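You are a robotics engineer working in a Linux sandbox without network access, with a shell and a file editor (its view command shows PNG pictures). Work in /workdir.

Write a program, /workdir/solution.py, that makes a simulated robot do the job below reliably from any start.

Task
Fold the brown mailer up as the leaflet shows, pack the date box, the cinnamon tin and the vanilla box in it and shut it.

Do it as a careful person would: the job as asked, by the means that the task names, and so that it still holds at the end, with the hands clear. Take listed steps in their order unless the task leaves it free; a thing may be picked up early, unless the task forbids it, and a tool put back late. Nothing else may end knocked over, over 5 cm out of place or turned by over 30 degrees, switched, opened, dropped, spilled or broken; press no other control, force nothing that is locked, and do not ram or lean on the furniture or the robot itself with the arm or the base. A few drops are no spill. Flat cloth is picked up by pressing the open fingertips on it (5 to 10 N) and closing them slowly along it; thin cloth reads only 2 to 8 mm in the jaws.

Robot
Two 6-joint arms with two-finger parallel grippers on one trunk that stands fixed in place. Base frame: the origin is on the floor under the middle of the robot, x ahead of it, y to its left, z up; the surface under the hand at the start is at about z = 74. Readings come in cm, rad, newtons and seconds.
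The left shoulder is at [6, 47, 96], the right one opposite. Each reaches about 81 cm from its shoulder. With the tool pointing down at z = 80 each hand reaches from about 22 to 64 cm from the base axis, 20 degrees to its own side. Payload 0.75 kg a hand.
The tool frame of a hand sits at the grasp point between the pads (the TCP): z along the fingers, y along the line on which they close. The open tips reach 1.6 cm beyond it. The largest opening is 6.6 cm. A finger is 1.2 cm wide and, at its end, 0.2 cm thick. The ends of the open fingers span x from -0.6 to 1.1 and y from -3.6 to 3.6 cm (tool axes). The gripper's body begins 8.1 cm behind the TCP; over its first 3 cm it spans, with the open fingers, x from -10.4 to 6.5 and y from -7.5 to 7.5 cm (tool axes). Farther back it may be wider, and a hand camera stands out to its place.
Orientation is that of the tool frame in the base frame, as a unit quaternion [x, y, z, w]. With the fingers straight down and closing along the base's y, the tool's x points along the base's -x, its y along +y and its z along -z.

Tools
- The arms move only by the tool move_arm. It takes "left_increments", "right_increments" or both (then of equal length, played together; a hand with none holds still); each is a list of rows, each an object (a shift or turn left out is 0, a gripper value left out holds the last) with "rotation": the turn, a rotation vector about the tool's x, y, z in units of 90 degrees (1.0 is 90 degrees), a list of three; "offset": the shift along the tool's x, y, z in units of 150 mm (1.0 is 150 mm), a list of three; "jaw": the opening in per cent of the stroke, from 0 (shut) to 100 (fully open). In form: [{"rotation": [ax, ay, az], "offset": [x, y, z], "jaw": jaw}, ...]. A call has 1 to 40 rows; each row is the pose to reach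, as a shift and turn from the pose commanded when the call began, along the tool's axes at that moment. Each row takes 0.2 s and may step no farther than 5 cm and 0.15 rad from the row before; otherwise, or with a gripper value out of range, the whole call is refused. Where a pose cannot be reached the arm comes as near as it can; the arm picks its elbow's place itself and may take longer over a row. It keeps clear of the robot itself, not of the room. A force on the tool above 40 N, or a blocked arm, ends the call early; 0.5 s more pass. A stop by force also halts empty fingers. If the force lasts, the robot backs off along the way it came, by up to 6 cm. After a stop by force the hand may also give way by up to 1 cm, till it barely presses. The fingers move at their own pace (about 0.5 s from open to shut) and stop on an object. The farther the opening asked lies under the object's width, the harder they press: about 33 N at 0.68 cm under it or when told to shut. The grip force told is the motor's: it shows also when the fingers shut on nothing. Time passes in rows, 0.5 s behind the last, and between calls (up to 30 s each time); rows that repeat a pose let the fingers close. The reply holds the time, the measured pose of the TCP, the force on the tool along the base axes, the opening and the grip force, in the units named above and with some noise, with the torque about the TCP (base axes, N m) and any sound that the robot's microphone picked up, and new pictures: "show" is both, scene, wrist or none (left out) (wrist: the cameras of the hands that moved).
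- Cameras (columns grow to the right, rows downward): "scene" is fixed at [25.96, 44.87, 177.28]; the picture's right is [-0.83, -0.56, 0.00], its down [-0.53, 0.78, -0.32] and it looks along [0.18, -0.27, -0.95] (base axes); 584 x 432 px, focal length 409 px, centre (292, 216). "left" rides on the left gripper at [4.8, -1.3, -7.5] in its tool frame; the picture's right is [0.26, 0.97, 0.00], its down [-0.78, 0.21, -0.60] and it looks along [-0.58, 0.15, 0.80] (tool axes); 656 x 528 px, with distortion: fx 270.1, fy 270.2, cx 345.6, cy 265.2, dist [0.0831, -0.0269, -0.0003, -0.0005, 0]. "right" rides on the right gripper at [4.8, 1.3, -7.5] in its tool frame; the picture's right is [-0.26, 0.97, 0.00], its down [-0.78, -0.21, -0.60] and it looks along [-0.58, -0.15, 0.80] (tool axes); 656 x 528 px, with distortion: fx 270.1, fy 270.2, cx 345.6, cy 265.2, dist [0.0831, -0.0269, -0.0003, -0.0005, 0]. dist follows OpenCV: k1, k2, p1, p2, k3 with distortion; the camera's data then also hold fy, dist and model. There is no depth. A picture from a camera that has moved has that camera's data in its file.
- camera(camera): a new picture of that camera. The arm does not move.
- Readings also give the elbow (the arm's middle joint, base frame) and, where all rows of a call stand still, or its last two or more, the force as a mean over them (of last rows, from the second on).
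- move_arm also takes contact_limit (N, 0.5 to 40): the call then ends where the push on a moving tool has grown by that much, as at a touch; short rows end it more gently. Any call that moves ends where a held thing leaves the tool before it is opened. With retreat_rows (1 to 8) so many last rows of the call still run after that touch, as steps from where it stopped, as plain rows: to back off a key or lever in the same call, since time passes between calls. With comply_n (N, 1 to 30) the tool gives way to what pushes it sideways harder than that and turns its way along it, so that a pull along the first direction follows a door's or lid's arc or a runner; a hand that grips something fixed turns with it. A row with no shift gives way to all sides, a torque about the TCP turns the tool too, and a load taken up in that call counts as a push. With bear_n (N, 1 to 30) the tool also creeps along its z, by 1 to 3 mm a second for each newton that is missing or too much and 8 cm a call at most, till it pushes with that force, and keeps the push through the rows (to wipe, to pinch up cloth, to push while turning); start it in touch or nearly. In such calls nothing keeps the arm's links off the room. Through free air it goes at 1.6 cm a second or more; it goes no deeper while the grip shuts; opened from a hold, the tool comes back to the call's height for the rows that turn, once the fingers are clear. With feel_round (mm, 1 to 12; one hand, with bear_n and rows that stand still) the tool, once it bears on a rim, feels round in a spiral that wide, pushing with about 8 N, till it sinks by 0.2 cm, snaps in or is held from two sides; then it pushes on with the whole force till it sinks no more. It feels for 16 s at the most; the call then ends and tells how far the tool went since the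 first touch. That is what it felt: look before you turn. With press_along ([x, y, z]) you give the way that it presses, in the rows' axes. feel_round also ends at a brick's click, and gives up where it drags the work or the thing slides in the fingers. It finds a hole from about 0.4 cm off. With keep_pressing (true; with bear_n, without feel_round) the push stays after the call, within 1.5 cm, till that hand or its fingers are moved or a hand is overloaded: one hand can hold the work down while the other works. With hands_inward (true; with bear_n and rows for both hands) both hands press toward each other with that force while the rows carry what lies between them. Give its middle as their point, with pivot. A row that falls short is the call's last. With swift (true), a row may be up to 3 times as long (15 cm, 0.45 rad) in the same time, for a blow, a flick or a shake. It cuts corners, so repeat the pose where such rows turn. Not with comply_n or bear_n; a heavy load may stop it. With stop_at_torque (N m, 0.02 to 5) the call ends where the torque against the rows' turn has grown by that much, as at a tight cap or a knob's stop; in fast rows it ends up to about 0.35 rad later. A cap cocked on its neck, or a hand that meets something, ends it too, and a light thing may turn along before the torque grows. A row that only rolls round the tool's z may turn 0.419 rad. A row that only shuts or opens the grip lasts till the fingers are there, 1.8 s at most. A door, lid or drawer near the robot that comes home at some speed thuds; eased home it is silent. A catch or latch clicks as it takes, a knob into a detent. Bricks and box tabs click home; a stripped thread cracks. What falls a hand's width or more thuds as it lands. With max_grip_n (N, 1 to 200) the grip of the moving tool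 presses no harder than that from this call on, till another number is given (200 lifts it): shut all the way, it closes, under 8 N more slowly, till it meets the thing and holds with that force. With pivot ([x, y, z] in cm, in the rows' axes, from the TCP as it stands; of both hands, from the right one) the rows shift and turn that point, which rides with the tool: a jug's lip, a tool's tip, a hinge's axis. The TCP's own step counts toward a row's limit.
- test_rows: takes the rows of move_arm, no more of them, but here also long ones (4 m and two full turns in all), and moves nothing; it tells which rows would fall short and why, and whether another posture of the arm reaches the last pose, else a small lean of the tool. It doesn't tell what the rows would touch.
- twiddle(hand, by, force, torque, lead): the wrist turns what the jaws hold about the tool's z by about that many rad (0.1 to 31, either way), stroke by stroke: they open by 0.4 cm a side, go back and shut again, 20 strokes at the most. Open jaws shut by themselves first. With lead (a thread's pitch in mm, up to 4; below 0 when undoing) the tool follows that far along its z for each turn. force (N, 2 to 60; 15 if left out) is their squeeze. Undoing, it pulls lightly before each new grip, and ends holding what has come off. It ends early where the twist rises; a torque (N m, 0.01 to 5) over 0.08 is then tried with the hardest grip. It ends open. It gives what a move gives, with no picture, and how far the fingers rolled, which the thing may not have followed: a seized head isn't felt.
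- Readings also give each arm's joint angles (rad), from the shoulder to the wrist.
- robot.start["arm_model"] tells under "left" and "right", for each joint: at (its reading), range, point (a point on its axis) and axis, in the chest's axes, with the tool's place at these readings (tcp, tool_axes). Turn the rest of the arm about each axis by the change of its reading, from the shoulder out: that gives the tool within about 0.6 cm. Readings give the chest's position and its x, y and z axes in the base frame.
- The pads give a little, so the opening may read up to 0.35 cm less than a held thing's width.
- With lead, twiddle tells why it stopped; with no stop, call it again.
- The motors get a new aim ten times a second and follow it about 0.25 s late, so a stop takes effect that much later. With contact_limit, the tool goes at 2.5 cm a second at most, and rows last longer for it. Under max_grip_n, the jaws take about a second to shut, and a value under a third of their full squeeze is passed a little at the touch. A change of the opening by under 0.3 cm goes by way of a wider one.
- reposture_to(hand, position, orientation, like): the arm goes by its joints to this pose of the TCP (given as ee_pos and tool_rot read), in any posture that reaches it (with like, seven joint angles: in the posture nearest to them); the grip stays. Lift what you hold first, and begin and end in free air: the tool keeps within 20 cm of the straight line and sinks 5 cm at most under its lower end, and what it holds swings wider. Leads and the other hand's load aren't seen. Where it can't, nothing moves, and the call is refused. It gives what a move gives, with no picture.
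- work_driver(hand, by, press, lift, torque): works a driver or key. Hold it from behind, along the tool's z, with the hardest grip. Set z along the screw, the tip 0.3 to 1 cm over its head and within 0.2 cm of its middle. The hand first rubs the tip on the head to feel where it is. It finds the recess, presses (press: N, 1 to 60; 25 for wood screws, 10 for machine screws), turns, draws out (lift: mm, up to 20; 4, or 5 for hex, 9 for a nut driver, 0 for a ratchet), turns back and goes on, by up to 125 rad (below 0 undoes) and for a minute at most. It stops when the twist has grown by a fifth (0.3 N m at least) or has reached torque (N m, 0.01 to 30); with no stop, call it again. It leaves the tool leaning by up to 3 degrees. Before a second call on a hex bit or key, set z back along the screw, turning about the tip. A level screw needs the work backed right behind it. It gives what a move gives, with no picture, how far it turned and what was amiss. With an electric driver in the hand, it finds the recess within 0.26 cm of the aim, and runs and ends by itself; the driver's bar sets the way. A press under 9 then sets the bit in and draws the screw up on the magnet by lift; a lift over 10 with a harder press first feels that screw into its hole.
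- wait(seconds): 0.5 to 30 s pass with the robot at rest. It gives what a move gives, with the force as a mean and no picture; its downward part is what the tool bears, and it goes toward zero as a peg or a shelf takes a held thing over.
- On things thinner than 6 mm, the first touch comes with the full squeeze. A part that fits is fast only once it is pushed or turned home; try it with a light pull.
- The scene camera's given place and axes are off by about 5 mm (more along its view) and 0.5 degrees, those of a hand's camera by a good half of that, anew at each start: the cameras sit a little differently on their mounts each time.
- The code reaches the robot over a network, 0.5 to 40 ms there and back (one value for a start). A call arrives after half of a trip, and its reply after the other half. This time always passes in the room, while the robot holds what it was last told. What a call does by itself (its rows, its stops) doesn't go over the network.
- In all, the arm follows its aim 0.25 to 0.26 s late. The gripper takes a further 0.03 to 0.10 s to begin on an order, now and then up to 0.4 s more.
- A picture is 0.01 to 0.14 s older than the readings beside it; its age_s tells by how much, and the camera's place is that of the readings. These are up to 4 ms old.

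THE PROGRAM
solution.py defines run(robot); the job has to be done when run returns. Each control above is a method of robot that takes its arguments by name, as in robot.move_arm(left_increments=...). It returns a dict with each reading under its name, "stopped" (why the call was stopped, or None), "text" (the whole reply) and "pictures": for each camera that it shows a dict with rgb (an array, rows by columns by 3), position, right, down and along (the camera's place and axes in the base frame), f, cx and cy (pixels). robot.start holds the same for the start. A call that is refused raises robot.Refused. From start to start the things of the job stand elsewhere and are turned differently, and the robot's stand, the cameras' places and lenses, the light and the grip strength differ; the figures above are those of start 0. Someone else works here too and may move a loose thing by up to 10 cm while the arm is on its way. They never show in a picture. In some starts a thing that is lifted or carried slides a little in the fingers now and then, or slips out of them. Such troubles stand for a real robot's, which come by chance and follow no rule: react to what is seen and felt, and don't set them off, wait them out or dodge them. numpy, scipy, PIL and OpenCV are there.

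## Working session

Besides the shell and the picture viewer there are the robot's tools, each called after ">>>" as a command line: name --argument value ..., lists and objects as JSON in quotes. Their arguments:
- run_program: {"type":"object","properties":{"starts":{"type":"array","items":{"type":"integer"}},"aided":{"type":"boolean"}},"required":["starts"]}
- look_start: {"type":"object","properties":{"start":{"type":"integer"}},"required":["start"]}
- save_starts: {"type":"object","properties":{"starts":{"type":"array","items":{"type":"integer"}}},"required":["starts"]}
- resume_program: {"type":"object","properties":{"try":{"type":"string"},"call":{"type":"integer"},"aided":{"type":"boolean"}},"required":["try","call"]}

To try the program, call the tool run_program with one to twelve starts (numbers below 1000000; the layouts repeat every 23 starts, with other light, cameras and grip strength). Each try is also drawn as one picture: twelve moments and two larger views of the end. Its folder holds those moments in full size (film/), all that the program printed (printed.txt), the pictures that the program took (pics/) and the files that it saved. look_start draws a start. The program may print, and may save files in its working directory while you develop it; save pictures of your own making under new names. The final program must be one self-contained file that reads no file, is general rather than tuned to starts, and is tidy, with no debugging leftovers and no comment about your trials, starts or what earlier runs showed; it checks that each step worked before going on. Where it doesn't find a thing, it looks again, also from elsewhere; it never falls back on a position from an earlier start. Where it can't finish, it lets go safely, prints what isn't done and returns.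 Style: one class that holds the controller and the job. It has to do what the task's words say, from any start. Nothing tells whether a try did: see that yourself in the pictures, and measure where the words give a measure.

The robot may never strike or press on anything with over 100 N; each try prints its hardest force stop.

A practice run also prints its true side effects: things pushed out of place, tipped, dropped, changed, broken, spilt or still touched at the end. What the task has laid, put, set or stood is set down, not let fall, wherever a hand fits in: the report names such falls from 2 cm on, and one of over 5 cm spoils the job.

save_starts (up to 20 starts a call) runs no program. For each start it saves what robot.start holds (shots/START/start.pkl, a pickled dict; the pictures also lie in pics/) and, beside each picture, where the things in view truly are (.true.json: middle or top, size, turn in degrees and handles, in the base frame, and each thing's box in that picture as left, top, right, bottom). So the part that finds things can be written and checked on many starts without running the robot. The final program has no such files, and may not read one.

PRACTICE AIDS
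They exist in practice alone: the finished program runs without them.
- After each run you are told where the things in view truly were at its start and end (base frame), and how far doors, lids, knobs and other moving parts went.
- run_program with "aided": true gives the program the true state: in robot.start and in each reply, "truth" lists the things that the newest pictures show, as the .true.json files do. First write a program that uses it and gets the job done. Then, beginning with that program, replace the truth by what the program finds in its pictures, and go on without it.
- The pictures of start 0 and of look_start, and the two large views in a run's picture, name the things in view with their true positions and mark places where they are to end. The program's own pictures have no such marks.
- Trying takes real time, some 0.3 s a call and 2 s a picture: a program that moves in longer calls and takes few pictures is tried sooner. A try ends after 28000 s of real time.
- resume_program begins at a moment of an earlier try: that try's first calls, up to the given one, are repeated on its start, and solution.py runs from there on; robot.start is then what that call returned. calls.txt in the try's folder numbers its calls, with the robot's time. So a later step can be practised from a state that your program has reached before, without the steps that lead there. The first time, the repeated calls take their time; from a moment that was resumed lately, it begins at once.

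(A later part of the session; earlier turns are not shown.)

```bash
cd /workdir; cat src/p0_head.py src/p1_arm.py
```

```text
"""Folds a roll-end mailer from its flat blank, packs three goods in it and shuts it.

Lengths are in cm and poses are 4 x 4 matrices. The mailer's frame lies on the table under the middle of
its floor: u runs to its right, v toward its lid.
"""
import contextlib
import functools
import itertools
import re

import cv2
import numpy as np
from scipy.ndimage import map_coordinates
from scipy.optimize import least_squares
from scipy.spatial import ConvexHull, cKDTree
from scipy.spatial.distance import cdist
from scipy.spatial.transform import Rotation

HANDS = ("left", "right")
SIDE = {"left": -1, "right": 1}
OTHER = {"left": "right", "right": "left"}
TABLE = 74.0
STAND_FRONT, STAND_BOTTOM, STAND_TOP = 17.7, 77.1, 83.5
UP = np.array([0.0, 0.0, 1.0])

# The arm: links, joint ranges, stiffness (N m per rad) and friction (rad); sag and further friction
# grow with the lever (cm) that the hand's weight has on a joint.
UPPER_ARM, FOREARM, HAND_LENGTH = np.array([5.956, 0.0, 30.0]), 30.0, 19.97
LOW = np.array([-3.0, -1.77, 0.35, -3.0, -1.79, -3.0])
HIGH = np.array([3.0, 1.19, 3.05, 3.0, 2.15, 3.0])
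STIFFNESS = np.array([70.0, 240.0, 240.0, 60.0, 110.0, 50.0])
FRICTION = np.radians([0.22, 0.12, 0.26, 0.15, 0.08, 0.25])
SAG_PER_LEVER, FRICTION_PER_LEVER = np.radians(0.021), np.radians(0.008)
STROKE = 6.6
CREASE = 176
EAR, RAISED_EAR = "left back ear", 8
ATTEMPTS = 6
TIP = np.array([0.4, 0.0, 1.6])

# The outline of the open fingers' ends as the left hand's camera sees it, in the plane of the tips.
FINGER_OUTLINES = ([(-1.37, -3.78), (-0.12, -3.33), (0.92, -3.33), (0.59, -4.28)],
                   [(0.59, 4.53), (0.89, 3.28), (-0.12, 3.28), (-1.44, 4.16)])

# The goods in the order of stacking, with their sizes.
GOODS = {"date box": (10.5, 5.0, 1.7), "cinnamon tin": (8.0, 4.5, 1.6), "vanilla box": (15.0, 3.0, 1.6)}
BOARD = 1.6

# Where the mailer stands (x, y, heading) for each part of the work.
LIFTING, CREASING, FIRST_SIDE = (35, 25, -68), (41, 28, -106), (36, 23, -98)
SECOND_SIDE, PACKING = (35, 18, 64), (33, 11, -5)
PRESS_SPOTS = {"right outer": (14, 0), "left outer": (-14, 0), "right inner": (21, 0), "left inner": (-21, 0),
               "floor": (0, -2), "front": (0, -9), "lid": (0, 20)}
BOWS = ((0, 0), (3, 0), (0, 4), (5, 5), (-4, 4), (0, 9), (8, 0), (6, 10))

# The blank: the right half of its outline, and its panels as parent, crease point, outward way and shape.
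CARD = 0.3
HALF_OUTLINE = [(1.3, -13.45), (10, -13.45), (10.1, -13.3), (13.4, -13.15), (15.75, -11.7), (15.75, -6.65),
                (15.5, -6.45), (15.5, -6.15), (17.63, -6.15), (17.63, -5.85), (25.5, -5.55), (25.5, 5.55),
                (17.63, 5.85), (17.63, 6.15), (15.5, 6.15), (15.5, 6.45), (15.75, 6.65), (15.75, 11.7),
                (13.4, 13.15), (10, 13.35), (9.3, 13.6), (10.5, 13.9), (12, 14.8), (14, 16.7), (15.65, 18.9),
                (15.65, 22.5), (9.3, 24.8), (9.3, 25.39), (8.8, 25.39), (8.8, 30.4), (8.3, 31.65), (7, 32.2),
                (0, 32.2)]
PANELS = {
    "floor": (None, (0, 0), (1, 0), [(-10.32, -6.15), (10.32, -6.15), (10.32, 6.15), (-10.32, 6.15)]),
    "front": ("floor", (0, -6.15), (0, -1), [(-10, -13.45), (10, -13.45), (10, -6.15), (-10, -6.15)]),
    "back": ("floor", (0, 6.15), (0, 1), [(-10, 6.15), (10, 6.15), (10, 13.48), (-10, 13.48)]),
    "lid": ("back", (0, 13.48), (0, 1), [(-9.3, 13.48), (9.3, 13.48), (9.3, 25.39), (-9.3, 25.39)]),
    "flap": ("lid", (0, 25.39), (0, 1), [(-8.8, 25.39), (8.8, 25.39), (8.8, 30.4), (8.3, 31.65), (7, 32.2),
                                         (-7, 32.2), (-8.3, 31.65), (-8.8, 30.4)]),
}
SIDE_PANELS = {
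    "front ear": ("front", 10.0, [(10, -13.3), (13.4, -13.15), (15.75, -11.7), (15.75, -6.5), (10, -6.45)]),
    "back ear": ("back", 10.0, [(10, 6.45), (15.75, 6.5), (15.75, 11.7), (13.4, 13.15), (10, 13.3)]),
    "outer": ("floor", 10.32, [(10.32, -6.15), (17.63, -6.15), (17.63, 6.15), (10.32, 6.15)]),
    "top": ("outer", 17.63, [(17.63, -5.85), (18.31, -5.85), (18.31, 5.85), (17.63, 5.85)]),
    "inner": ("top", 18.31, [(18.31, -5.85), (25.5, -5.55), (25.5, 5.55), (18.31, 5.85)]),
    "wing": ("lid", 9.17, [(9.17, 13.6), (10.5, 13.9), (12, 14.8), (14, 16.7), (15.65, 18.9), (15.65, 22.5),
                           (9.17, 24.8)]),
}
PANELS.update({
    f"{side} {name}": (f"{side} {parent}" if parent in SIDE_PANELS else parent, (sign * crease, 0), (sign, 0),
                       [(sign * u, v) for u, v in shape[::sign]])
    for side, sign in SIDE.items() for name, (parent, crease, shape) in SIDE_PANELS.items()})


def require(condition, otherwise):
    if not condition:
        raise RuntimeError(otherwise)


def unit(vector):
    vector = np.asarray(vector, float)
    return vector / np.linalg.norm(vector, axis=-1, keepdims=True)


def pose(rotation=np.eye(3), position=(0, 0, 0)):
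    matrix = np.eye(4)
    matrix[:3, :3], matrix[:3, 3] = rotation, position
    return matrix


def turn(axis, degrees, point=(0, 0, 0)):
    """The turn about an axis through a point."""
    rotation = cv2.Rodrigues(unit(axis) * np.radians(degrees))[0]
    return pose(rotation, point - rotation @ point)


def shift(vector):
    return pose(position=vector)


def nudge(six):
    """The pose given by three shifts and a rotation vector."""
    return pose(cv2.Rodrigues(np.array(six[3:], float))[0], six[:3])


def on_table(x, y, yaw):
    return nudge(np.array([x, y, TABLE, 0, 0, yaw]))


def footing(frame):
    """The x, y and heading (rad) of a pose."""
    return np.array([*frame[:2, 3], np.arctan2(frame[1, 0], frame[0, 0])])


def place(frame, points):
    return np.asarray(points, float) @ frame[:3, :3].T + frame[:3, 3]


def rocked(box, angle):
    """The mailer's pose when it is rocked back about its back crease."""
    return box @ turn((1, 0, 0), -angle, (0, 6.15, 0))


def tool(point, heading, tilt, roll=0.0, tip=TIP):
    """The tool pose with `tip` at `point`: the fingers point `tilt` degrees from straight down toward
    `heading`; without roll they close level, and the camera is on the side that the hand leans to."""
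    frame = turn(UP, heading) @ turn((0, 1, 0), 180 - tilt) @ turn(UP, roll)
    return shift(point) @ frame @ shift(-np.asarray(tip))


def between(start, end, step=2.5, angle=0.1):
    """Evenly spaced poses after `start` up to `end`."""
    spin = Rotation.from_matrix(start[:3, :3].T @ end[:3, :3]).as_rotvec()
    way = end[:3, 3] - start[:3, 3]
    count = int(max(np.linalg.norm(way) / step, np.linalg.norm(spin) / angle)) + 1
    return [pose(start[:3, :3] @ Rotation.from_rotvec(spin * part).as_matrix(), start[:3, 3] + way * part)
            for part in np.arange(1, count + 1) / count]


def about_z(angle):
    cos, sin = np.cos(angle), np.sin(angle)
    return np.array([[cos, -sin, 0], [sin, cos, 0], [0, 0, 1]])


def about_y(angle):
    cos, sin = np.cos(angle), np.sin(angle)
    return np.array([[cos, 0, sin], [0, 1, 0], [-sin, 0, cos]])


def along_edges(corners, step, shortest=1.0):
    """Points along a counter-clockwise line of corners, with the outward normals there."""
    points, normals = [], []
    for a, b in zip(np.array(corners[:-1], float), np.array(corners[1:], float)):
        length = np.linalg.norm(b - a)
        if length >= shortest:
            count = max(round(length / step), 1)
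            points += [a + (b - a) * (k + 1) / (count + 1) for k in range(count)]
            normals += [np.array([b[1] - a[1], a[0] - b[0]]) / length] * count
    return np.c_[points, np.zeros(len(points))], np.c_[normals, np.zeros(len(points))]


@functools.lru_cache(4096)
def hinge(crease, way, degrees):
    return turn((way[1], -way[0], 0), degrees, (*crease, CARD / 2))


def crease_range(name):
    """The angles between which a crease may come to stand."""
    return (-60, 135) if name.endswith(("ear", "wing")) else (-9, 115)


def panel_frames(folds):
    """Where each panel of the flat blank goes when the creases stand at these angles (degrees)."""
    frames = {None: np.eye(4)}
    for name, (parent, crease, way, _) in PANELS.items():
        frames[name] = frames[parent] @ hinge(crease, way, folds.get(name, 0.0))
    return frames


def scatter(shape, step=1.3):
    """Points on the rim and all over the face of a flat panel."""
    rim = along_edges(shape + shape[:1], step, 0.1)[0][:, :2]
    grid = np.mgrid[-27:27:step, -15:33:step].reshape(2, -1).T
    face = [point for point in grid if cv2.pointPolygonTest(np.float32(shape), tuple(point), False) > 0]
    points = np.vstack([shape, rim, *face])
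    return np.c_[points, np.full(len(points), CARD / 2)]


PANEL_CORNERS = {name: np.c_[panel[3], np.full(len(panel[3]), CARD / 2)] for name, panel in PANELS.items()}
PANEL_POINTS = {name: scatter(panel[3]) for name, panel in PANELS.items()}
PANEL_RIMS = {name: ConvexHull(panel[3]).equations for name, panel in PANELS.items()}


def apart(first, second):
    """How far the floor's corners lie apart between two poses of the mailer."""
    return np.linalg.norm(place(first - second, PANEL_CORNERS["floor"]), axis=1).max()


def over_panel(name, points, margin=0.0):
    """Which points of the blank's drawing lie over a panel."""
    return (points[..., :2] @ PANEL_RIMS[name][:, :2].T + PANEL_RIMS[name][:, 2]).max(-1) < margin


def solid(near, far, slices=4):
    """A tapered box between two rectangles (z, x from, x to, y from, y to): points in it, and its planes."""
    points = np.array([(x, y, z) for z, x0, x1, y0, y1 in np.linspace(near, far, slices)
                       for x in np.linspace(x0, x1, 3) for y in np.linspace(y0, y1, 3)])
    return points, np.unique(ConvexHull(points).equations.round(6), axis=0)


# One half of the hand in the tool's frame: a finger (from its pad), the rail, two cameras and the motor.
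FINGER, FINE_FINGER = (solid((1.6, -0.12, 0.92, 0, 0.15), (-8.1, -2.2, 2.6, 0, 4.2), slices) for slices in (4, 50))
PALM = [solid((-8.1, -2, 2, -1, 7.5), (-10.5, -2, 2, -1, 7.5)),
        solid((-7, 3.5, 6.5, -1, 3), (-10, 1, 6.5, -1, 3)),
        solid((-9, -10.4, -4.5, -1, 2.5), (-14.5, -10.4, -1, -1, 2.5)),
        solid((-10.5, -3.3, 3.3, -1, 3.3), (-23, -3.5, 3.5, -1, 3.5))]
ARM_RADIUS = 4.5
NOTHING = np.zeros((0, 4))


def balls(points, radius=0.0):
    return np.c_[points, np.full(len(points), radius)]


def good_points(name):
    """Points on a good's foot and top."""
    return np.mgrid[-0.5:0.5:7j, -0.5:0.5:3j, 0:2].reshape(3, -1).T * GOODS[name]


def project(view, points):
    """Pixels of points in a view: a picture with its camera's pose under "pose"."""
    local = (np.asarray(points, float) - view["pose"][:3, 3]) @ view["pose"][:3, :3]
    x, y = np.moveaxis(local[..., :2] / np.maximum(local[..., 2:], 1e-3), -1, 0)
    k1, k2 = view.get("dist", (0, 0))[:2]
    square = np.minimum(x * x + y * y, 3.0)
    scale = 1 + k1 * square + k2 * square ** 2
    return np.stack([view["f"] * x * scale + view["cx"], view.get("fy", view["f"]) * y * scale + view["cy"]], -1)


def sample(image, pixels, order=1):
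    return map_coordinates(image, [pixels[..., 1], pixels[..., 0]], order=order, output=np.float32)


class MailerPacker:
    """The controller of the two arms, and the job."""

    def __init__(self, robot):
        self.robot = robot
        self.reply = robot.start
        self.shoulder = {hand: np.array([6.0, -47.0 * SIDE[hand], 96.0]) for hand in HANDS}
        self.zero = {hand: np.zeros(6) for hand in HANDS}
        self.mount = {camera: np.zeros(6) for camera in HANDS + ("scene",)}
        self.aim = {hand: self.joints(hand) for hand in HANDS}
        self.sent = {hand: self.forward(hand, self.aim[hand]) for hand in HANDS}
        self.way = {hand: np.zeros(6) for hand in HANDS}
        self.push = {hand: np.zeros(3) for hand in HANDS}
        self.jaw = {hand: STROKE for hand in HANDS}
        self.tints = None
        self.box = None
        self.folds = {name: 0.0 for name in PANELS}
        self.clutter = NOTHING
        self.held = {}
        self.stands = {}
        self.locked = []
        self.load = None
        self.goods = {}
        self.packed = []

    # ------------------------------------------------------------------------------------- kinematics

    def joints(self, hand):
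        """The joint angles as they truly are."""
        return np.delete(self.reply[f"{hand}_joint angles"], 2) + self.zero[hand]

    def links(self, hand, q):
        """The tool's pose, and a point on each joint's axis with that axis."""
        sign, shoulder = SIDE[hand], self.shoulder[hand]
        base = about_z(sign * q[0])
        forearm = base @ about_y(q[1] + q[2])
        fork = forearm @ about_z(sign * q[3])
        flange = fork @ about_y(q[4]) @ about_z(sign * q[5])
        elbow = shoulder + base @ about_y(q[1]) @ UPPER_ARM
        wrist = elbow + FOREARM * forearm[:, 2]
        points = np.array([shoulder, shoulder, elbow, wrist, wrist, wrist])
        axes = np.array([sign * UP, base[:, 1], base[:, 1], sign * forearm[:, 2], fork[:, 1], sign * flange[:, 2]])
        return pose(flange, wrist + HAND_LENGTH * flange[:, 2]), points, axes

    def forward(self, hand, q):
        return self.links(hand, q)[0]

    def postures(self, hand, target):
        """The two sets of joint angles that give a pose, one for each way of bending the wrist."""
        sign, upper = SIDE[hand], np.linalg.norm(UPPER_ARM)
        crank = np.arctan2(UPPER_ARM[0], UPPER_ARM[2])
        x, y, z = wrist = target[:3, 3] - HAND_LENGTH * target[:3, 2] - self.shoulder[hand]
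        bend = np.arccos(np.clip((wrist @ wrist - upper ** 2 - FOREARM ** 2) / (2 * upper * FOREARM), -1, 1))
        lean = np.arctan2(np.hypot(x, y), z) - np.arctan2(FOREARM * np.sin(bend), upper + FOREARM * np.cos(bend))
        swing = np.arctan2(y, x)
        rest = (about_z(swing) @ about_y(lean + bend)).T @ target[:3, :3]
        return [np.array([sign * swing, lean - crank, bend + crank, sign * np.arctan2(k * rest[1, 2], k * rest[0, 2]),
                          k * np.arccos(np.clip(rest[2, 2], -1, 1)), sign * np.arctan2(k * rest[2, 1], -k * rest[2, 0])])
                for k in (1, -1)]

    def track(self, hand, q, waypoints, step=2.5, angle=0.1):
        """The joint angles along straight lines through the waypoints, starting from `q`."""
        chain, last = [q], self.forward(hand, q)
        for waypoint in waypoints:
            for target in between(last, waypoint, step, angle):
                changes = [(option - chain[-1] + np.pi) % (2 * np.pi) - np.pi for option in self.postures(hand, target)]
                chain.append(chain[-1] + min(changes, key=lambda change: np.abs(change).sum()))
            last = waypoint
        return np.array(chain)

    @staticmethod
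    def leeway(chain):
        """How far (rad) a track stays from the joints' limits and from a sudden swing of the wrist."""
        swing = np.abs(np.diff(chain, axis=0)).max(initial=0)
        return min((chain - LOW).min(), (HIGH - chain).min(), 0.7 - swing)

    def here(self, hand):
        """The tool's true pose."""
        return self.forward(hand, self.joints(hand))

    def aimed(self, hand):
        return self.forward(hand, self.aim[hand])

    # ----------------------------------------------------------------------------------------- motion

    def order(self, hand, q, push):
        """The pose to command so that the soft joints come to `q` and the tool pushes with `push` (N)."""
        frame, points, axes = self.links(hand, q)
        torques = np.cross(axes, place(frame, TIP) - points) @ push / 100
        levers = np.cross(axes, place(frame, (0, 0, -12)) - points) @ -UP
        lag = SAG_PER_LEVER * levers - (FRICTION + FRICTION_PER_LEVER * np.abs(levers)) * self.way[hand]
        return self.forward(hand, q - self.zero[hand] - lag + torques / STIFFNESS)

    def steer(self, hand, q, moving=True):
        """Notes the way that each joint has been moving, which its friction works against."""
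        self.way[hand] = np.clip(self.way[hand] + moving * (q - self.aim[hand]) / 0.002, -1, 1)
        self.aim[hand] = q

    def leg(self, hand, last, waypoint, force, jaw, step):
        """The poses and openings to command on a straight way; the push and the opening change evenly."""
        chain, orders = self.track(hand, self.aim[hand], [waypoint], step), [last]
        if (chain < LOW - 0.05).any() or (chain > HIGH + 0.04).any():
            self.resume(hand)
            raise RuntimeError(f"the {hand} hand cannot reach")
        for q, part in zip(chain[1:], np.linspace(self.push[hand], force, len(chain))[1:]):
            self.steer(hand, q)
            orders += between(orders[-1], self.order(hand, q, part), max(1.5 * step, 1.5), 0.14)
        openings = np.linspace(self.jaw[hand], jaw, len(orders))
        self.push[hand], self.jaw[hand] = np.array(force, float), float(jaw)
        return list(zip(orders, openings))[1:]

    def drive(self, ways, step=2.5, hold=0, **options):
        """Takes one hand, or both in step, through waypoints, each with a push and an opening."""
        orders = {hand: [(self.sent[hand], self.jaw[hand])] for hand in ways}
        for stage in zip(*ways.values()):
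            legs = {hand: self.leg(hand, orders[hand][-1][0], *goal, step) for hand, goal in zip(ways, stage)}
            count = max(map(len, legs.values()))
            for hand, leg in legs.items():
                orders[hand] += [leg[k * len(leg) // count] for k in range(count)]
        self.play({hand: rows[1:] + rows[-1:] * hold for hand, rows in orders.items()}, options)

    def move(self, hand, *waypoints, push=(0, 0, 0), jaw=None, **options):
        jaw = self.jaw[hand] if jaw is None else jaw
        self.drive({hand: [(frame, push, jaw) for frame in waypoints or [self.aimed(hand)]]}, **options)

    def play(self, orders, options):
        """Sends poses and openings as rows. A stop because card has left fingers that only push it does not count."""
        while any(orders.values()):
            rows = {hand: self.rows(self.sent[hand], part[:40]) for hand, part in orders.items()}
            count = min(map(len, rows.values()))
            self.reply = self.robot.move_arm(**{f"{hand}_increments": part[:count] for hand, part in rows.items()}, **options)
            stop = self.reply["stopped"] or ""
            slip = re.match(r"stopped in row (\d+) \((\w+) hand\): the held thing left", stop)
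            if slip and list(orders) == [slip[2]] and slip[2] not in self.held and not self.load:
                hand, rest = slip[2], orders[slip[2]][int(slip[1]) - 1:]
                self.sent[hand] = self.forward(hand, self.joints(hand) - self.zero[hand])
                orders = {hand: [(frame, rest[0][1]) for frame in between(self.sent[hand], rest[0][0])] + rest[1:]}
            elif stop or "out of reach" in self.reply["text"]:
                for hand in orders:
                    self.resume(hand)
                require(not stop, stop)
                return
            else:
                self.sent.update({hand: part[count - 1][0] for hand, part in orders.items()})
                orders = {hand: part[count:] for hand, part in orders.items()}

    @staticmethod
    def rows(start, orders):
        """The rows of one call, which ends before its turn comes near half a circle."""
        rows = []
        for frame, opening in orders:
            row = np.linalg.inv(start) @ frame
            spin = Rotation.from_matrix(row[:3, :3]).as_rotvec() / (np.pi / 2)
            rows.append({"offset": (row[:3, 3] / 15).tolist(), "rotation": spin.tolist(),
                         "jaw": float(np.clip(100 * opening / STROKE, 0, 100))})
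            if np.linalg.norm(spin) > 1.6:
                break
        return rows

    def resume(self, hand):
        """After a stop the robot takes the measured pose as its command."""
        self.aim[hand], self.push[hand] = self.joints(hand), np.zeros(3)
        self.sent[hand] = self.forward(hand, self.aim[hand] - self.zero[hand])

    def swing(self, hand, goal):
        """Goes to these joint angles by turning all joints evenly."""
        for q in np.linspace(self.aim[hand], goal, int(np.abs(goal - self.aim[hand]).max() / 1.0) + 2)[1:]:
            self.steer(hand, q)
            self.sent[hand] = target = self.order(hand, q, np.zeros(3))
            self.reply = self.robot.reposture_to(
                hand=hand, position=target[:3, 3].tolist(), like=np.insert(q, 2, 0).tolist(),
                orientation=Rotation.from_matrix(target[:3, :3]).as_quat().tolist())
            if self.reply["stopped"]:
                self.resume(hand)
                raise RuntimeError(f"the {hand} arm was stopped on its way")
```

```bash
cd /workdir; cat src/p7_job.py; cat dev/job.py dev/build.py dev/harness.py
```

```text
    # --------------------------------------------------------------------------- taking hold, letting go

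    def begin(self, hand, plans, margin=0.8, things=None):
        """Goes to the start of the first plan that the arm can follow, and returns its further steps."""
        for plan in self.vetted(hand, plans, things, margin):
            self.move(hand, jaw=plan["steps"][0][1])
            self.travel(hand, plan["chain"][0])
            self.confirm()
            return plan["steps"][1:]
        raise RuntimeError(f"the {hand} hand cannot get to its work")

    def confirm(self):
        """Makes sure that a mailer which no hand holds still stands where it was seen."""
        if not self.held:
            seen = self.fit_mailer(self.look("scene"))["box"]
            require(apart(seen, self.box) < 1.1, "the mailer has been moved")

    def grip(self, hand, name):
        """Checks that a panel is between the shut fingers."""
        self.held[hand] = name
        require(self.reply[f"{hand}_width"] > 0.08, f"the {name} is not in the {hand} hand")

    def pinch(self, hand, name, plans, margin=0.8, things=None):
        """Pinches a panel by the first plan that the arm can follow, and returns the plan's further steps."""
        steps = self.begin(hand, plans, margin, things)
        self.follow(hand, steps[:2], step=1.5)
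        self.follow(hand, steps[2:3], hold=4)
        self.grip(hand, name)
        return steps[3:]

    def withdraw(self, hand):
        """Draws the fingers straight back, or up where the arm cannot go so far."""
        for back, rise in ((7, 0), (6, 2), (5, 0), (4, 4), (2, 6), (0, 6)):
            goal = shift(rise * UP) @ self.aimed(hand) @ shift((0, 0, -back))
            if self.leeway(self.track(hand, self.aim[hand], [goal], 1.5)[1:]) > -0.03:
                self.move(hand, goal, step=1.5)
                return

    def let_go(self, hand, opening=4):
        """Opens a pinch, draws the fingers off and takes the hand aside."""
        self.move(hand)
        self.move(hand, jaw=opening, hold=1)
        self.held.pop(hand, None)
        self.withdraw(hand)
        self.park(hand)

    def routes(self, station, folds):
        """Clear ways for the mailer to slide to a station, or to a place beside it that is farther from the goods,
        while creases go to these angles."""
        start, least = footing(self.box), min(self.card_gap({}) - 0.2, 1.0)
        for gap, aside in itertools.product((2.2, 1.3), (0, 1.5, 3, 4, 5, 6, 7.5)):
            way = np.array([station[0], station[1] + aside, np.radians(station[2])]) - start
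            if not gap <= min(self.card_gap({"box": on_table(*start + way), **folds}), 3) < gap + 0.9:
                continue
            way[2] = (way[2] + np.pi) % (2 * np.pi) - np.pi
            for spin, bow in itertools.product((way[2], way[2] - np.sign(way[2]) * 2 * np.pi), BOWS):
                parts = np.linspace(0, 1, int(max(np.linalg.norm(way[:2]) / 3, abs(spin) / 0.15, 7 * bool(folds))) + 2)[1:]
                states = [{"box": on_table(*start + part * np.r_[way[:2], spin] + abs(np.sin(np.pi * part)) ** 0.6 * np.r_[bow, 0]),
                           **{name: np.interp(part, (0, 1), (self.folds[name], angle)) for name, angle in folds.items()}}
                          for part in parts]
                if abs(spin) < 4 and all(self.card_gap(state) > least for state in states):
                    yield states

    def carry(self, hand, station, folds={}):
        """Slides the mailer to a station by the panel that a hand holds."""
        name = self.held[hand]
        plans = ({"steps": self.holding_steps(hand, name, states), "from": self.aim[hand], "avoid": [],
                  "touch": [name, "floor", "lid", "flap"]} for states in self.routes(station, folds))
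        plan = next(self.vetted(hand, plans, margin=0.3), None)
        require(plan, "the mailer has no clear way")
        self.follow(hand, plan["steps"], step=1.5, hold=1)
        self.grip(hand, name)
        self.stands[station] = self.box

    def stands_at(self, station, within=2.0):
        return station in self.stands and apart(self.box, self.stands[station]) < within

    def fetch(self, station, plan_work):
        """Drags the mailer toward a station until there is a plan for some work on it, and returns that plan."""
        for _ in range(4):
            work = plan_work()
            if work:
                return work
            routes = itertools.islice(self.routes(station, {}), 3)
            plan = next(self.vetted("left", (plan for states in routes for plan in self.drag_plans(states))), None)
            require(plan, "the mailer cannot be dragged")
            self.touch_down("left", plan, 10)
            down = self.push["left"]
            self.follow("left", [(frame, jaw, dict(state, push=down)) for frame, jaw, state in plan["steps"][3:]], step=0.8, hold=2)
            self.lift_off("left")
            self.park("left")
            self.observe()
        raise RuntimeError("the mailer is out of reach")

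    def hold_front(self, hand):
        """Pinches the front wall and holds it upright, with the mailer pressed on the table."""
        spots, headings = ([(-4, -11), (0, -11)], (60, 50, 70)) if hand == "right" else ([(0, -11), (3, -11)], (90, 110, 70))
        if hand not in self.held:
            self.pinch(hand, "front", self.pinch_plans("front", spots, headings))
            self.follow(hand, self.holding_steps(hand, "front", [{"front": 90.5, "push": -13 * UP}]), step=0.5, hold=1)
            self.observe()

    def bring_to(self, station):
        """Has the left hand take a mailer with a finished side to a station, unless it stands there."""
        if not self.stands_at(station):
            if "right" in self.locked:
                self.hold_front("left")
            else:
                self.pinch("left", "left outer", self.wall_plans("left"), -0.5)
            if "right" in self.held:
                self.let_go("right")
            self.carry("left", station)
            self.let_go("left")
            self.observe(*(name for name in ("front", "back", "right front ear", "right back ear") if not self.fixed(name)))

    # ------------------------------------------------------------------------- the back and front walls

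    def creasing_states(self):
        """The states through which the back wall is raised and creased, if the mailer has a clear way."""
        with self.imagining({EAR: 45}):
            route = next(self.routes(CREASING, {"back": 90, EAR: 0}), None)
        require(route, "the blank has no clear way")
        return route + [dict(route[-1], **self.creased(angle)) for angle in (120, 150, CREASE)]

    def plan_lifting(self):
        """Plans for holding the blank down and for ploughing its ear up, if all that follows is within reach."""
        scooping = self.scoop_plan(self.creasing_states())
        return scooping and (self.plan_ear(scooping) if self.lies_flat("back") else (None, None))

    def scoop_ear(self):
        """Gets the left back ear off the table and between the left fingers."""
        holding, plough = self.fetch(LIFTING, self.plan_lifting)
        if holding:
            self.touch_down("right", holding, 26)
            self.held["right"] = "floor"
            self.observe()
            for _ in range(3):
                if self.folds[EAR] < RAISED_EAR:
                    self.folds[EAR] = max(self.folds[EAR], self.plough("left", plough, 18))
                    self.note("left", "ploughed %.0f" % self.folds[EAR])
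            self.observe()
        steps = self.begin("left", self.ear_plans(self.creasing_states()), 0.5, self.clutter)
        self.follow("left", steps[:1], step=1.5)
        self.follow("left", steps[1:4], step=0.8)
        self.follow("left", steps[4:], step=0.7, hold=2)
        if holding:
            self.lift_off("right")
            del self.held["right"]
            self.park("right")
        if self.reply["left_width"] < 0.08:
            self.folds[EAR] = 0
        self.grip("left", EAR)

    def pinch_ear(self, spot, headings):
        """Pinches the left ear of a back wall that stands."""
        def plan():
            return next(self.vetted("left", self.pinch_plans(EAR, [spot], headings, rolls=[-90]), margin=0.3), None)

        self.pinch("left", EAR, [self.fetch(LIFTING, plan)], 0.3)

    def crease_back(self):
        """Folds the back wall nearly on to the floor, so that it springs back to upright."""
        if self.folds["back"] < 55:
            self.scoop_ear()
        else:
            self.pinch_ear((-12.1, 11.1), (-33, -40))
        self.carry("left", CREASING, {"back": 90, EAR: min(self.folds[EAR] + 12, 0)})
        self.observe("back", aloft=True)
        flat = on_table(*footing(self.box))
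        states = [dict(self.creased(angle), box=flat) for angle in (*range(90, 151, 10), 158, 164, 170, CREASE)]
        for state in states:
            force = np.interp(state["back"], (90, CREASE), (5, 15))
            state["push"] = force * (self.panel("back", state)[:3, 2] if state["back"] > 125 else -UP)
            state[EAR] = np.interp(state["back"], (100, 150), (self.folds[EAR], -55))
        steps = self.holding_steps("left", EAR, states)
        self.follow("left", steps[:1], step=0.8)
        ramp = self.begin("right", self.ramp_plans())
        self.move("right", ramp[0][0], step=1.5, hold=1)
        self.follow("left", steps[1:8], step=0.8)
        for step in steps[8:]:
            if self.felt("left")[2] < 27:
                self.follow("left", [step], step=0.8, hold=1)
        self.bear("left", 33)
        self.note("left", "creased %.0f" % self.folds["back"])
        self.robot.wait(seconds=14)
        self.follow("left", [(frame, jaw, dict(state, push=-3 * UP)) for frame, jaw, state in steps[7::-1]], step=1, hold=1)
        self.withdraw("right")
        self.park("right")
        self.grip("left", EAR)
        self.folds["right back ear"] = -40
        self.observe("back", aloft=True)
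        self.carry("left", FIRST_SIDE, {EAR: 0})
        self.let_go("left")
        self.folds[EAR] = -12
        self.observe("back", EAR, "right back ear")
        require(self.folds["back"] > 78, "the back wall is not up")

    def rock_back(self):
        """Takes the mailer by its ear, in a grip that keeps clear of the wing, and rocks it back so that its front rises.
        The ear gives, so it looks where the mailer has got to."""
        if self.folds["back"] < 70:
            self.crease_back()
        self.pinch_ear((-12.2, 10.3), (-25, -20, -30))
        self.observe(aloft=True)
        for _ in range(3):
            if not (self.stands_at(FIRST_SIDE, 3.0) and self.card_gap({}) > 1.2):
                self.carry("left", FIRST_SIDE)
                self.observe(aloft=True)
        flat = on_table(*footing(self.box))
        states = [{"box": rocked(flat, angle), EAR: np.interp(angle, (20, 66), (self.folds[EAR], 33))} for angle in range(11, 67, 11)]
        self.follow("left", self.holding_steps("left", EAR, states), step=1.5, hold=1)
        self.assume({"box": rocked(self.box, -19), "back": self.folds["back"] - 19, "right back ear": -15})
        self.observe("back", aloft=True)
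        require(self.box[2, 1] < -0.45, "the mailer's front does not rise")

    def front_plans(self):
        """Ways to pinch the front wall by its right end, and to stand it up on a mailer that lies flat."""
        flat = on_table(*place(self.box, (0, 6.15, 0))[:2], footing(self.box)[2]) @ shift((0, -6.15, 0))
        states = [{"front": np.interp(part, (0, 1), (self.folds["front"], 91)), "box": box} for part, box in
                  zip(np.linspace(0, 1, 7)[1:], between(self.box, flat, 99, max(np.arccos(min(self.box[2, 2], 1)), 0.01) / 5.99) + [flat] * 5)]
        return self.pinch_plans("front", [(8.2, -10.9)], (135, 125, 145), states, STROKE)

    def raise_front(self):
        """Has the right hand stand the front wall up and hold it."""
        if self.folds["front"] < 30:
            self.rock_back()
        else:
            self.fetch(FIRST_SIDE, lambda: next(self.vetted("right", self.front_plans(), self.clutter, 0.4), None))
        steps = self.pinch("right", "front", self.front_plans(), 0.4, self.clutter)
        if "left" in self.held:
            self.let_go("left")
            self.folds[EAR] = 5
        self.follow("right", steps, step=1.5, hold=1)
        self.observe("back", EAR, "right back ear")
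        if not self.stands_at(FIRST_SIDE, 3.0):
            self.carry("right", FIRST_SIDE)
        self.move("right", push=-12 * UP, hold=1)
        self.observe()

    # ------------------------------------------------------------------------------------ the side walls

    def fold_ear(self, side, wall):
        """Creases an ear so far that it springs back to a right angle."""
        ear = f"{side} {wall} ear"
        steps = self.begin("left", self.ear_push_plans(side, wall, 149), -1.0)
        self.follow("left", steps, step=1.2, hold=1)
        self.robot.wait(seconds=12)
        self.follow("left", [(frame, jaw, {ear: state[ear]}) for frame, jaw, state in steps[-2:3:-1]], step=1.5)
        self.withdraw("left")
        self.park("left")
        self.folds[ear] = 90
        self.observe(ear)
        require(self.folds[ear] > 75, f"the {ear} is not in")

    def raise_flap(self, side):
        """Has the right hand lift the mailer, slips a left finger under a side's flap and creases it upward."""
        outer, resting, holding = f"{side} outer", dict(self.folds, box=self.box), self.aimed("right")
        self.move("right", shift(3.5 * UP) @ holding, step=1, hold=1)
        self.assume({"box": rocked(self.box, 11), "front": self.folds["front"] - 8})
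        self.observe(aloft=True)
        steps = self.begin("left", self.flap_plans(side), 0)
        self.follow("left", steps[:1], step=1.5)
        self.follow("left", steps[1:4], step=0.8, hold=1)
        self.move("right", holding, push=-15 * UP, step=1, hold=1)
        self.assume(resting)
        steps = next(self.vetted("left", self.flap_plans(side), margin=-1))["steps"]
        self.follow("left", steps[5:], step=1, hold=1)
        self.robot.wait(seconds=6)
        self.follow("left", steps[-2:5:-1], step=1.5)
        self.withdraw("left")
        self.park("left")
        self.folds[outer] = 42
        self.observe(outer)
        require(self.folds[outer] > 25, f"the {side} flap is not raised")

    def heard(self, sound):
        return sum(line.count(sound) for line in self.reply["text"].splitlines() if line.startswith("heard"))

    def roll_side(self, side):
        """Rolls a side's inner wall over the ears and works its tabs into their slots."""
        sign, creases = SIDE[side], [f"{side} {name}" for name in ("outer", "top", "inner")]
        if self.folds[creases[1]] + self.folds[creases[2]] < 155:
            steps = self.begin("left", self.roll_plans(side), -0.5)
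            self.follow("left", steps[:6], step=1.2)
< truncated lines 286-380 >
...eply["right_width"] > 1:
            if self.here("right")[2, 3] > self.load["back"][2, 3] + 1 or np.linalg.norm((self.here("right") - self.load["back"])[:2, 3]) > 2:
                self.move("right", shift(max(TABLE + 13 - self.here("right")[2, 3], 0) * UP) @ self.aimed("right"), step=1.5)
                self.travel("right", self.load["from"])
            self.move("right", shift(0.2 * UP) @ self.load["back"], step=1.2, hold=1)
            self.move("right", jaw=STROKE, hold=2)
        self.load = None

    def pack(self, name):
        """Takes a good and sets it down in the mailer."""
        self.bring_to(PACKING)
        self.take(name)
        steps = self.begin_setting(name)
        self.move("right", steps[1][0], step=1.8, hold=1)
        seen = self.fit_good(name, self.here("right") @ self.load["in hand"], (0.6, 0.1, 0.2, 0, 0.08, 0.02))
        require(seen is not None and self.reply["right_width"] > 1, f"the {name} has left the hand")
        slid = (np.linalg.inv(self.here("right") @ self.load["in hand"]) @ seen)[0, 3]
        self.note("right", f"slid {slid:.2f}")
        if abs(slid) > 0.3:
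            self.load["in hand"] = self.load["in hand"] @ shift((slid, 0, 0))
            steps = self.begin_setting(name, self.aim["right"])
        self.move("right", steps[1][0], steps[2][0], step=1.2, hold=1)
        self.move("right", steps[3][0], step=0.4, hold=1)
        self.note("right", "down")
        spot = self.here("right") @ self.load["in hand"]
        require(spot[2, 3] < (steps[3][0] @ self.load["in hand"])[2, 3] + 1.2, f"the {name} does not go in")
        self.move("right", jaw=steps[3][1], hold=2)
        self.load = None
        self.follow("right", steps[2:0:-1], step=1.5, hold=1)
        self.check_packed(name, spot)
        self.follow("right", steps[:1])
        self.park("right")
        self.observe()

    def begin_setting(self, name, start=None):
        plans = self.setting_plans(name, self.load["in hand"])
        if start is None:
            plan = next(self.vetted("right", plans, margin=0.1), None)
            require(plan, f"the {name} cannot be set down")
            self.travel("right", plan["chain"][0])
        else:
            plan = next(self.vetted("right", (dict(plan, steps=plan["steps"], **{"from": self.track("right", start, [plan["steps"][0][0]])[-1]}) for plan in plans), margin=-0.2), None)
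            require(plan, f"the {name} has slid too far")
        return plan["steps"]

    def check_packed(self, name, spot):
        """Looks from above whether a good lies in the mailer, about where it was let go."""
        level = shift((CARD + sum(GOODS[other][2] for other in self.packed)) * UP) @ on_table(*footing(spot))
        seen = self.fit_good(name, level, (1, 1, 0, 0, 0, 0.15))
        require(seen is not None, f"the {name} is not in the mailer")
        self.note("right", f"packed at {footing(np.linalg.inv(self.box) @ seen)}")
        self.packed.append(name)

    # ------------------------------------------------------------------------------------------ the lid

    def crease_flap(self):
        """Bends the tuck flap over, so far that it springs back half of the way and stays springy."""
        states = [{"flap": angle, "lid": 0.1 * angle} for angle in np.linspace(self.folds["flap"], 86, 11)[1:]]
        steps = self.pinch("left", "flap", self.pinch_plans("flap", [(-6.4, 29.8)], (-35, -25, -15), states, 4.0), 0.2)
        self.follow("left", steps, step=1.2, hold=1)
        self.robot.wait(seconds=10)
        self.follow("left", steps[-2:4:-1], step=1.5)
        self.let_go("left", 3)
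        self.assume({"flap": 48, "lid": 0})
        self.observe("flap", "lid")
        require(self.folds["flap"] > 30, "the tuck flap is not creased")

    def shut_lid(self):
        """The right hand guides the flap in behind the front wall while the left one pushes the lid shut."""
        self.bring_to(PACKING)
        if self.folds["flap"] < 35:
            self.crease_flap()
        pushing, tucking = list(self.lid_plans()), list(self.tuck_plans())
        lid = self.begin("left", pushing, 0.3)
        self.move("left", lid[0][0], step=1.0)
        flap = self.begin("right", tucking, 0.1)
        self.follow("right", flap[:2], step=1.0, hold=1)
        self.follow("right", flap[2:6], step=0.8, hold=1)
        self.follow("left", lid[1:2], step=0.8, hold=1)
        self.follow_all({"left": lid[2:11], "right": flap[6:]}, step=0.6, hold=1)
        self.withdraw("right")
        self.follow("left", lid[11:], step=0.6, hold=1)
        self.move("left", push=-10 * UP, hold=2)
        self.robot.wait(seconds=8)
        self.move("left")
        self.withdraw("left")
        for hand in HANDS:
            self.park(hand)
        self.observe("lid", "flap")
        require(self.folds["lid"] > 85, "the lid is not shut")

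    # ------------------------------------------------------------------------------------------ the job

    def stages(self):
        """The parts of the job in their order, each with what it is to bring about."""
        return [("the blank found", self.calibrate), ("the back wall up", self.crease_back),
                *((f"the {side} wall locked", functools.partial(self.lock_side, side)) for side in HANDS),
                *((f"the {side} wing folded", functools.partial(self.fold_wing, side)) for side in HANDS[::-1]),
                *((f"the {name} packed", functools.partial(self.pack, name)) for name in GOODS),
                ("the lid shut", self.shut_lid)]

    def release(self, keeping=None):
        """Sets down what is carried and takes the hands aside, except one that keeps its pinch."""
        for hand in HANDS:
            if hand == keeping:
                continue
            self.resume(hand)
            if hand == "right" and self.load:
                self.put_back()
            self.held.pop(hand, None)
            width = self.reply[f"{hand}_width"]
            with contextlib.suppress(RuntimeError):
                self.move(hand, jaw=np.clip(width + 1.5, 3, STROKE) if width > 0.08 else 0, hold=1)
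                self.withdraw(hand)
            self.park(hand)

    def recover(self, thorough):
        """Gets ready for another attempt, and looks how things stand. Flat creases are hard to measure, so they count
        as unchanged unless they have clearly moved."""
        holds = self.held.get("right") == "front" and self.reply["right_width"] > 0.08 and self.box[2, 2] > 0.99
        self.release("right" if holds and not thorough else None)
        if self.tints:
            flat = {name: angle for name, angle in self.folds.items() if abs(angle) < 12}
            self.observe(*(name for name in PANELS if not self.fixed(name) and (name != "lid" or self.fixed("back"))))
            self.assume({name: angle for name, angle in flat.items() if abs(self.folds[name]) < 20})
            self.find_goods()

    def job(self, done=0):
        stages = self.stages()
        for number, (goal, stage) in list(enumerate(stages))[done:]:
            for attempt in range(ATTEMPTS):
                try:
                    if attempt:
                        self.recover(attempt % 3 == 0)
                    stage()
                    break
                except (RuntimeError, self.robot.Refused) as trouble:
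                    self.report(goal, trouble)
            else:
                with contextlib.suppress(RuntimeError, self.robot.Refused):
                    self.release()
                print("Not done:", ", ".join(goal for goal, _ in stages[number:]))
                return
            self.reached(number)
        print("The mailer is folded, packed and shut.")
def experiment(m): m.job(getattr(m,'done',0))
import sys,glob,pickle,base64,zlib,os
# usage: build.py experiment.py [checkpoint.pkl]   |   build.py final
os.chdir('/workdir')
src=''.join(open(f).read() for f in sorted(glob.glob('src/p[0-8]*.py')))
if sys.argv[1]=='final': out=src+open('src/p9_run.py').read()
else:
    ck=''
    if len(sys.argv)>2:
        b=open(sys.argv[2],'rb').read(); ck=base64.b64encode(zlib.compress(b)).decode(); print('resume: try',os.path.dirname(sys.argv[2]),'call',pickle.loads(b)[0])
    out=src+open('dev/harness.py').read()+open(sys.argv[1]).read()+'\nCK=%r\n'%ck
compile(out,'solution.py','exec'); open('solution.py','w').write(out)


# ======== development harness (not part of the final program) ========
import sys, pickle, base64, zlib, time, traceback
np.set_printoptions(precision=1, suppress=True, linewidth=200)
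def short(n): return n.replace('brown mailer ','').replace('right ','R').replace('left ','L').replace(' wall','').replace('wall ','').replace('lid wing','wing').replace('tuck ','').replace(' ','')
def yaw_of(T): return np.degrees(np.arctan2(T[1,0],T[0,0]))
def where(B): return '(%.1f %.1f %.0f)'%(*B[:2,3],yaw_of(B))
LOG=[]
NAMES={'front wall':'front','back wall':'back','lid':'lid','tuck flap':'flap',**{f'{d} {a}':f'{d} {b}' for d in HANDS for a,b in (('front ear','front ear'),('back ear','back ear'),('outer wall','outer'),('wall top','top'),('inner wall','inner'),('lid wing','wing'))}}
MID={'floor':(0,0),'front':(0,-9.78),'back':(0,9.82),'lid':(0,19.45),'flap':(0,28.8),**{f'{d} {a}':(SIDE[d]*u,v) for d in HANDS for a,u,v in (('outer',14,0),('top',17.98,0),('inner',21.91,0),('front ear',12.76,-9.68),('back ear',12.76,9.68),('wing',11.9,19.48))}}
def log(*a):
    with open('log.txt','a') as f: print(*a,file=f)
class Spy:
    def __init__(s,robot,n=0): s.r=robot; s.n=n; s.start=robot.start; s.Refused=robot.Refused; s.truth={}; s.new={}; s.sounds=[]
    def __getattr__(s,name):
        if name.startswith('__'): raise AttributeError(name)
        def f(**kw):
            r=getattr(s.r,name)(**kw); s.n+=1
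            if r.get('truth'): s.new={t['name']:t for t in r['truth']}; s.truth.update(s.new)
            if r.get('stopped'): log('   [%d] STOPPED'%s.n,r['stopped'])
            for l in r['text'].split('\n'):
                if 'sound' in l.lower() or 'heard' in l or 'click' in l or 'thud' in l or 'out of reach' in l: log('   [%d]'%s.n,l[:150])
            return r
        return f
class Dev(MailerPacker):
    def play(s,orders,options):
        r=MailerPacker.play(s,orders,options)
        if not r:
            for h in orders: LOG.append((s.robot.n,h,s.sent[h],s.joints(h)-s.zero[h],np.r_[s.reply[h+'_wrist_force'],s.reply[h+'_wrist_torque']],s.way[h].copy(),s.push[h].copy(),s.aim[h]-s.zero[h],s.reply[h+'_width']))
        return r
    def note(s,h,tag,tip=TIP): s.rep(h,tag,tip)
    def true_state(s):
        T={('floor' if n=='brown mailer' else NAMES.get(n[13:])):t for n,t in s.robot.new.items() if n.startswith('brown mailer')}; T.pop(None,None)
        if len(T)<3: return None
        folds=dict(s.folds,**{n:t['now'] for n,t in T.items() if 'now' in t}); F=panel_frames(folds)
        def known(n): return n in ('floor',None) or (n in T and known(PANELS[n][0]))
        ns=[n for n in T]; W=np.array([1 if known(n) else 0.15 for n in ns])[:,None]
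        P=np.array([place(F[n],(*MID[n],0.15)) for n in ns]); Q=np.array([T[n]['centre'] for n in ns])+(0,0,0.04)
        B0=np.linalg.inv(s.fix)@s.box if hasattr(s,'fix') else s.box
        x=least_squares(lambda x:np.r_[(W*(place(B0@nudge(x),P)-Q)).ravel(),0.01*x[:3],0.1*x[3:]],np.zeros(6)).x
        return B0@nudge(x),folds
    def look(s,camera):
        v=MailerPacker.look(s,camera); s._tag=sys._getframe(2).f_code.co_name
        if s.box is not None: s.keep(v,s._tag)
        return v
    def fit_mailer(s,view,creases=(),aloft=False):
        s._ask=(creases,aloft); s.keep(view,s._tag); s._ask=None; B0,F0=s.box,dict(s.folds)
        st=MailerPacker.fit_mailer(s,view,creases,aloft); D=np.linalg.inv(B0)@st['box']
        def off(D): return '%s %s'%(D[:3,3].round(1)+0,np.degrees(Rotation.from_matrix(D[:3,:3]).as_rotvec()).round()+0)
        o='   [%d] %s %s moved %s '%(s.robot.n,s._tag,where(st['box']),off(D))+' '.join('%s=%.0f'%(short(n),st[n]) for n in PANELS if n in creases or abs(st[n]-F0[n])>4)
        with s.imagining(st):
            t=s.true_state()
            if t:
                if not hasattr(s,'fix'): s.fix=s.box@np.linalg.inv(t[0])
                D=np.linalg.inv(s.fix@t[0])@s.box; e=' '.join('%s %.0f not %.0f'%(short(n),t[1][n],st[n]) for n in PANELS if abs(t[1][n]-st[n])>4.5 and n not in s.locked)
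                if e or np.abs(D[:2,3]).max()>0.25 or np.abs(D[:3,:3]-np.eye(3)).max()>0.03: o+='  ERR %s %s'%(off(D),e)
        log(o); return st
    def ck(s,name):
        d={k:v for k,v in s.__dict__.items() if k not in ('robot','sightings','reply') and not k.startswith('_')}
        d['reply']={k:v for k,v in s.reply.items() if k not in ('pictures','arm_model','truth')}
        pickle.dump((s.robot.n,d),open('ck_%s.pkl'%name,'wb')); log('== ck',name,'call',s.robot.n,'t=%.0f'%s.reply['clock'])
    def keep(s,v,tag=''):
        pickle.dump(dict(view={k:x for k,x in v.items() if k!='log'},box=s.box,folds=dict(s.folds),truth=dict(s.robot.truth),new=list(s.robot.new),aim={h:s.joints(h) for h in HANDS},jaw=dict(s.jaw),tag=tag,ask=getattr(s,'_ask',None),held=dict(s.held),fix=getattr(s,'fix',None),zero=dict(s.zero),mount=dict(s.mount),locked=list(s.locked),tints=getattr(s,'tints',None),clutter=s.clutter,goods=dict(s.goods),packed=list(s.packed)),open('v%03d.pkl'%s.robot.n,'wb'))
    def rep(s,h,tag='',tip=TIP):
        B=np.linalg.inv(s.box); a=place(B@s.here(h),tip); b=place(B@s.aimed(h),tip)
        log('   [%d]'%s.robot.n,tag,h[0],'tip',a,'err',a-b,'F',B[:3,:3]@np.array(s.reply[h+'_wrist_force']),'w',s.reply[h+'_width'])
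def run(robot):
    if CK:
        n,d=pickle.loads(zlib.decompress(base64.b64decode(CK))); m=Dev.__new__(Dev); m.__dict__.update(d); m.robot=Spy(robot,n)
    else: m=Dev(Spy(robot))
    try: experiment(m)
    except SystemError as e: print(e)
    except Exception: print(''.join(traceback.format_exc().splitlines(True)[-7:]))
    pickle.dump(LOG,open('log.pkl','wb'))
def _report(s,goal,trouble):
    tb=traceback.extract_tb(trouble.__traceback__); w='>'.join(t.name for t in tb[1:] if t.name not in ('require','<lambda>','play','drive','move','follow','follow_all'))
    o='!! [%d] t=%.0f %s: %s (%s)'%(s.robot.n,s.reply['clock'],goal,str(trouble)[:90],w); log(o); print(o); s.ck('f%d'%s.robot.n); s._fails=getattr(s,'_fails',0)+1
    if s._fails>=MAXFAIL: raise SystemError('enough')
def _reached(s,k):
    s.done=k+1
    if k==0: s.observe()
    s.ck('s%d'%s.done)
    if s.done>=UPTO: raise SystemError('up to here')
Dev.report=_report; Dev.reached=_reached; MAXFAIL=5; UPTO=99
def _peek(s,tag=''):
    s.look('scene'); t=s.true_state(); B=s.fix@t[0]
    T={NAMES.get(n[13:]):x['now'] for n,x in s.robot.new.items() if 'now' in x and n.startswith('brown mailer')}
    o='   [%d] t=%.1f peek %s %s tilt %s '%(s.robot.n,s.reply['clock'],tag,where(B),np.degrees(np.arcsin(B[2,:2])).round())+' '.join('%s=%.0f'%(short(n),a) for n,a in T.items() if abs(a)>2)
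    log(o)
Dev.peek=_peek
```

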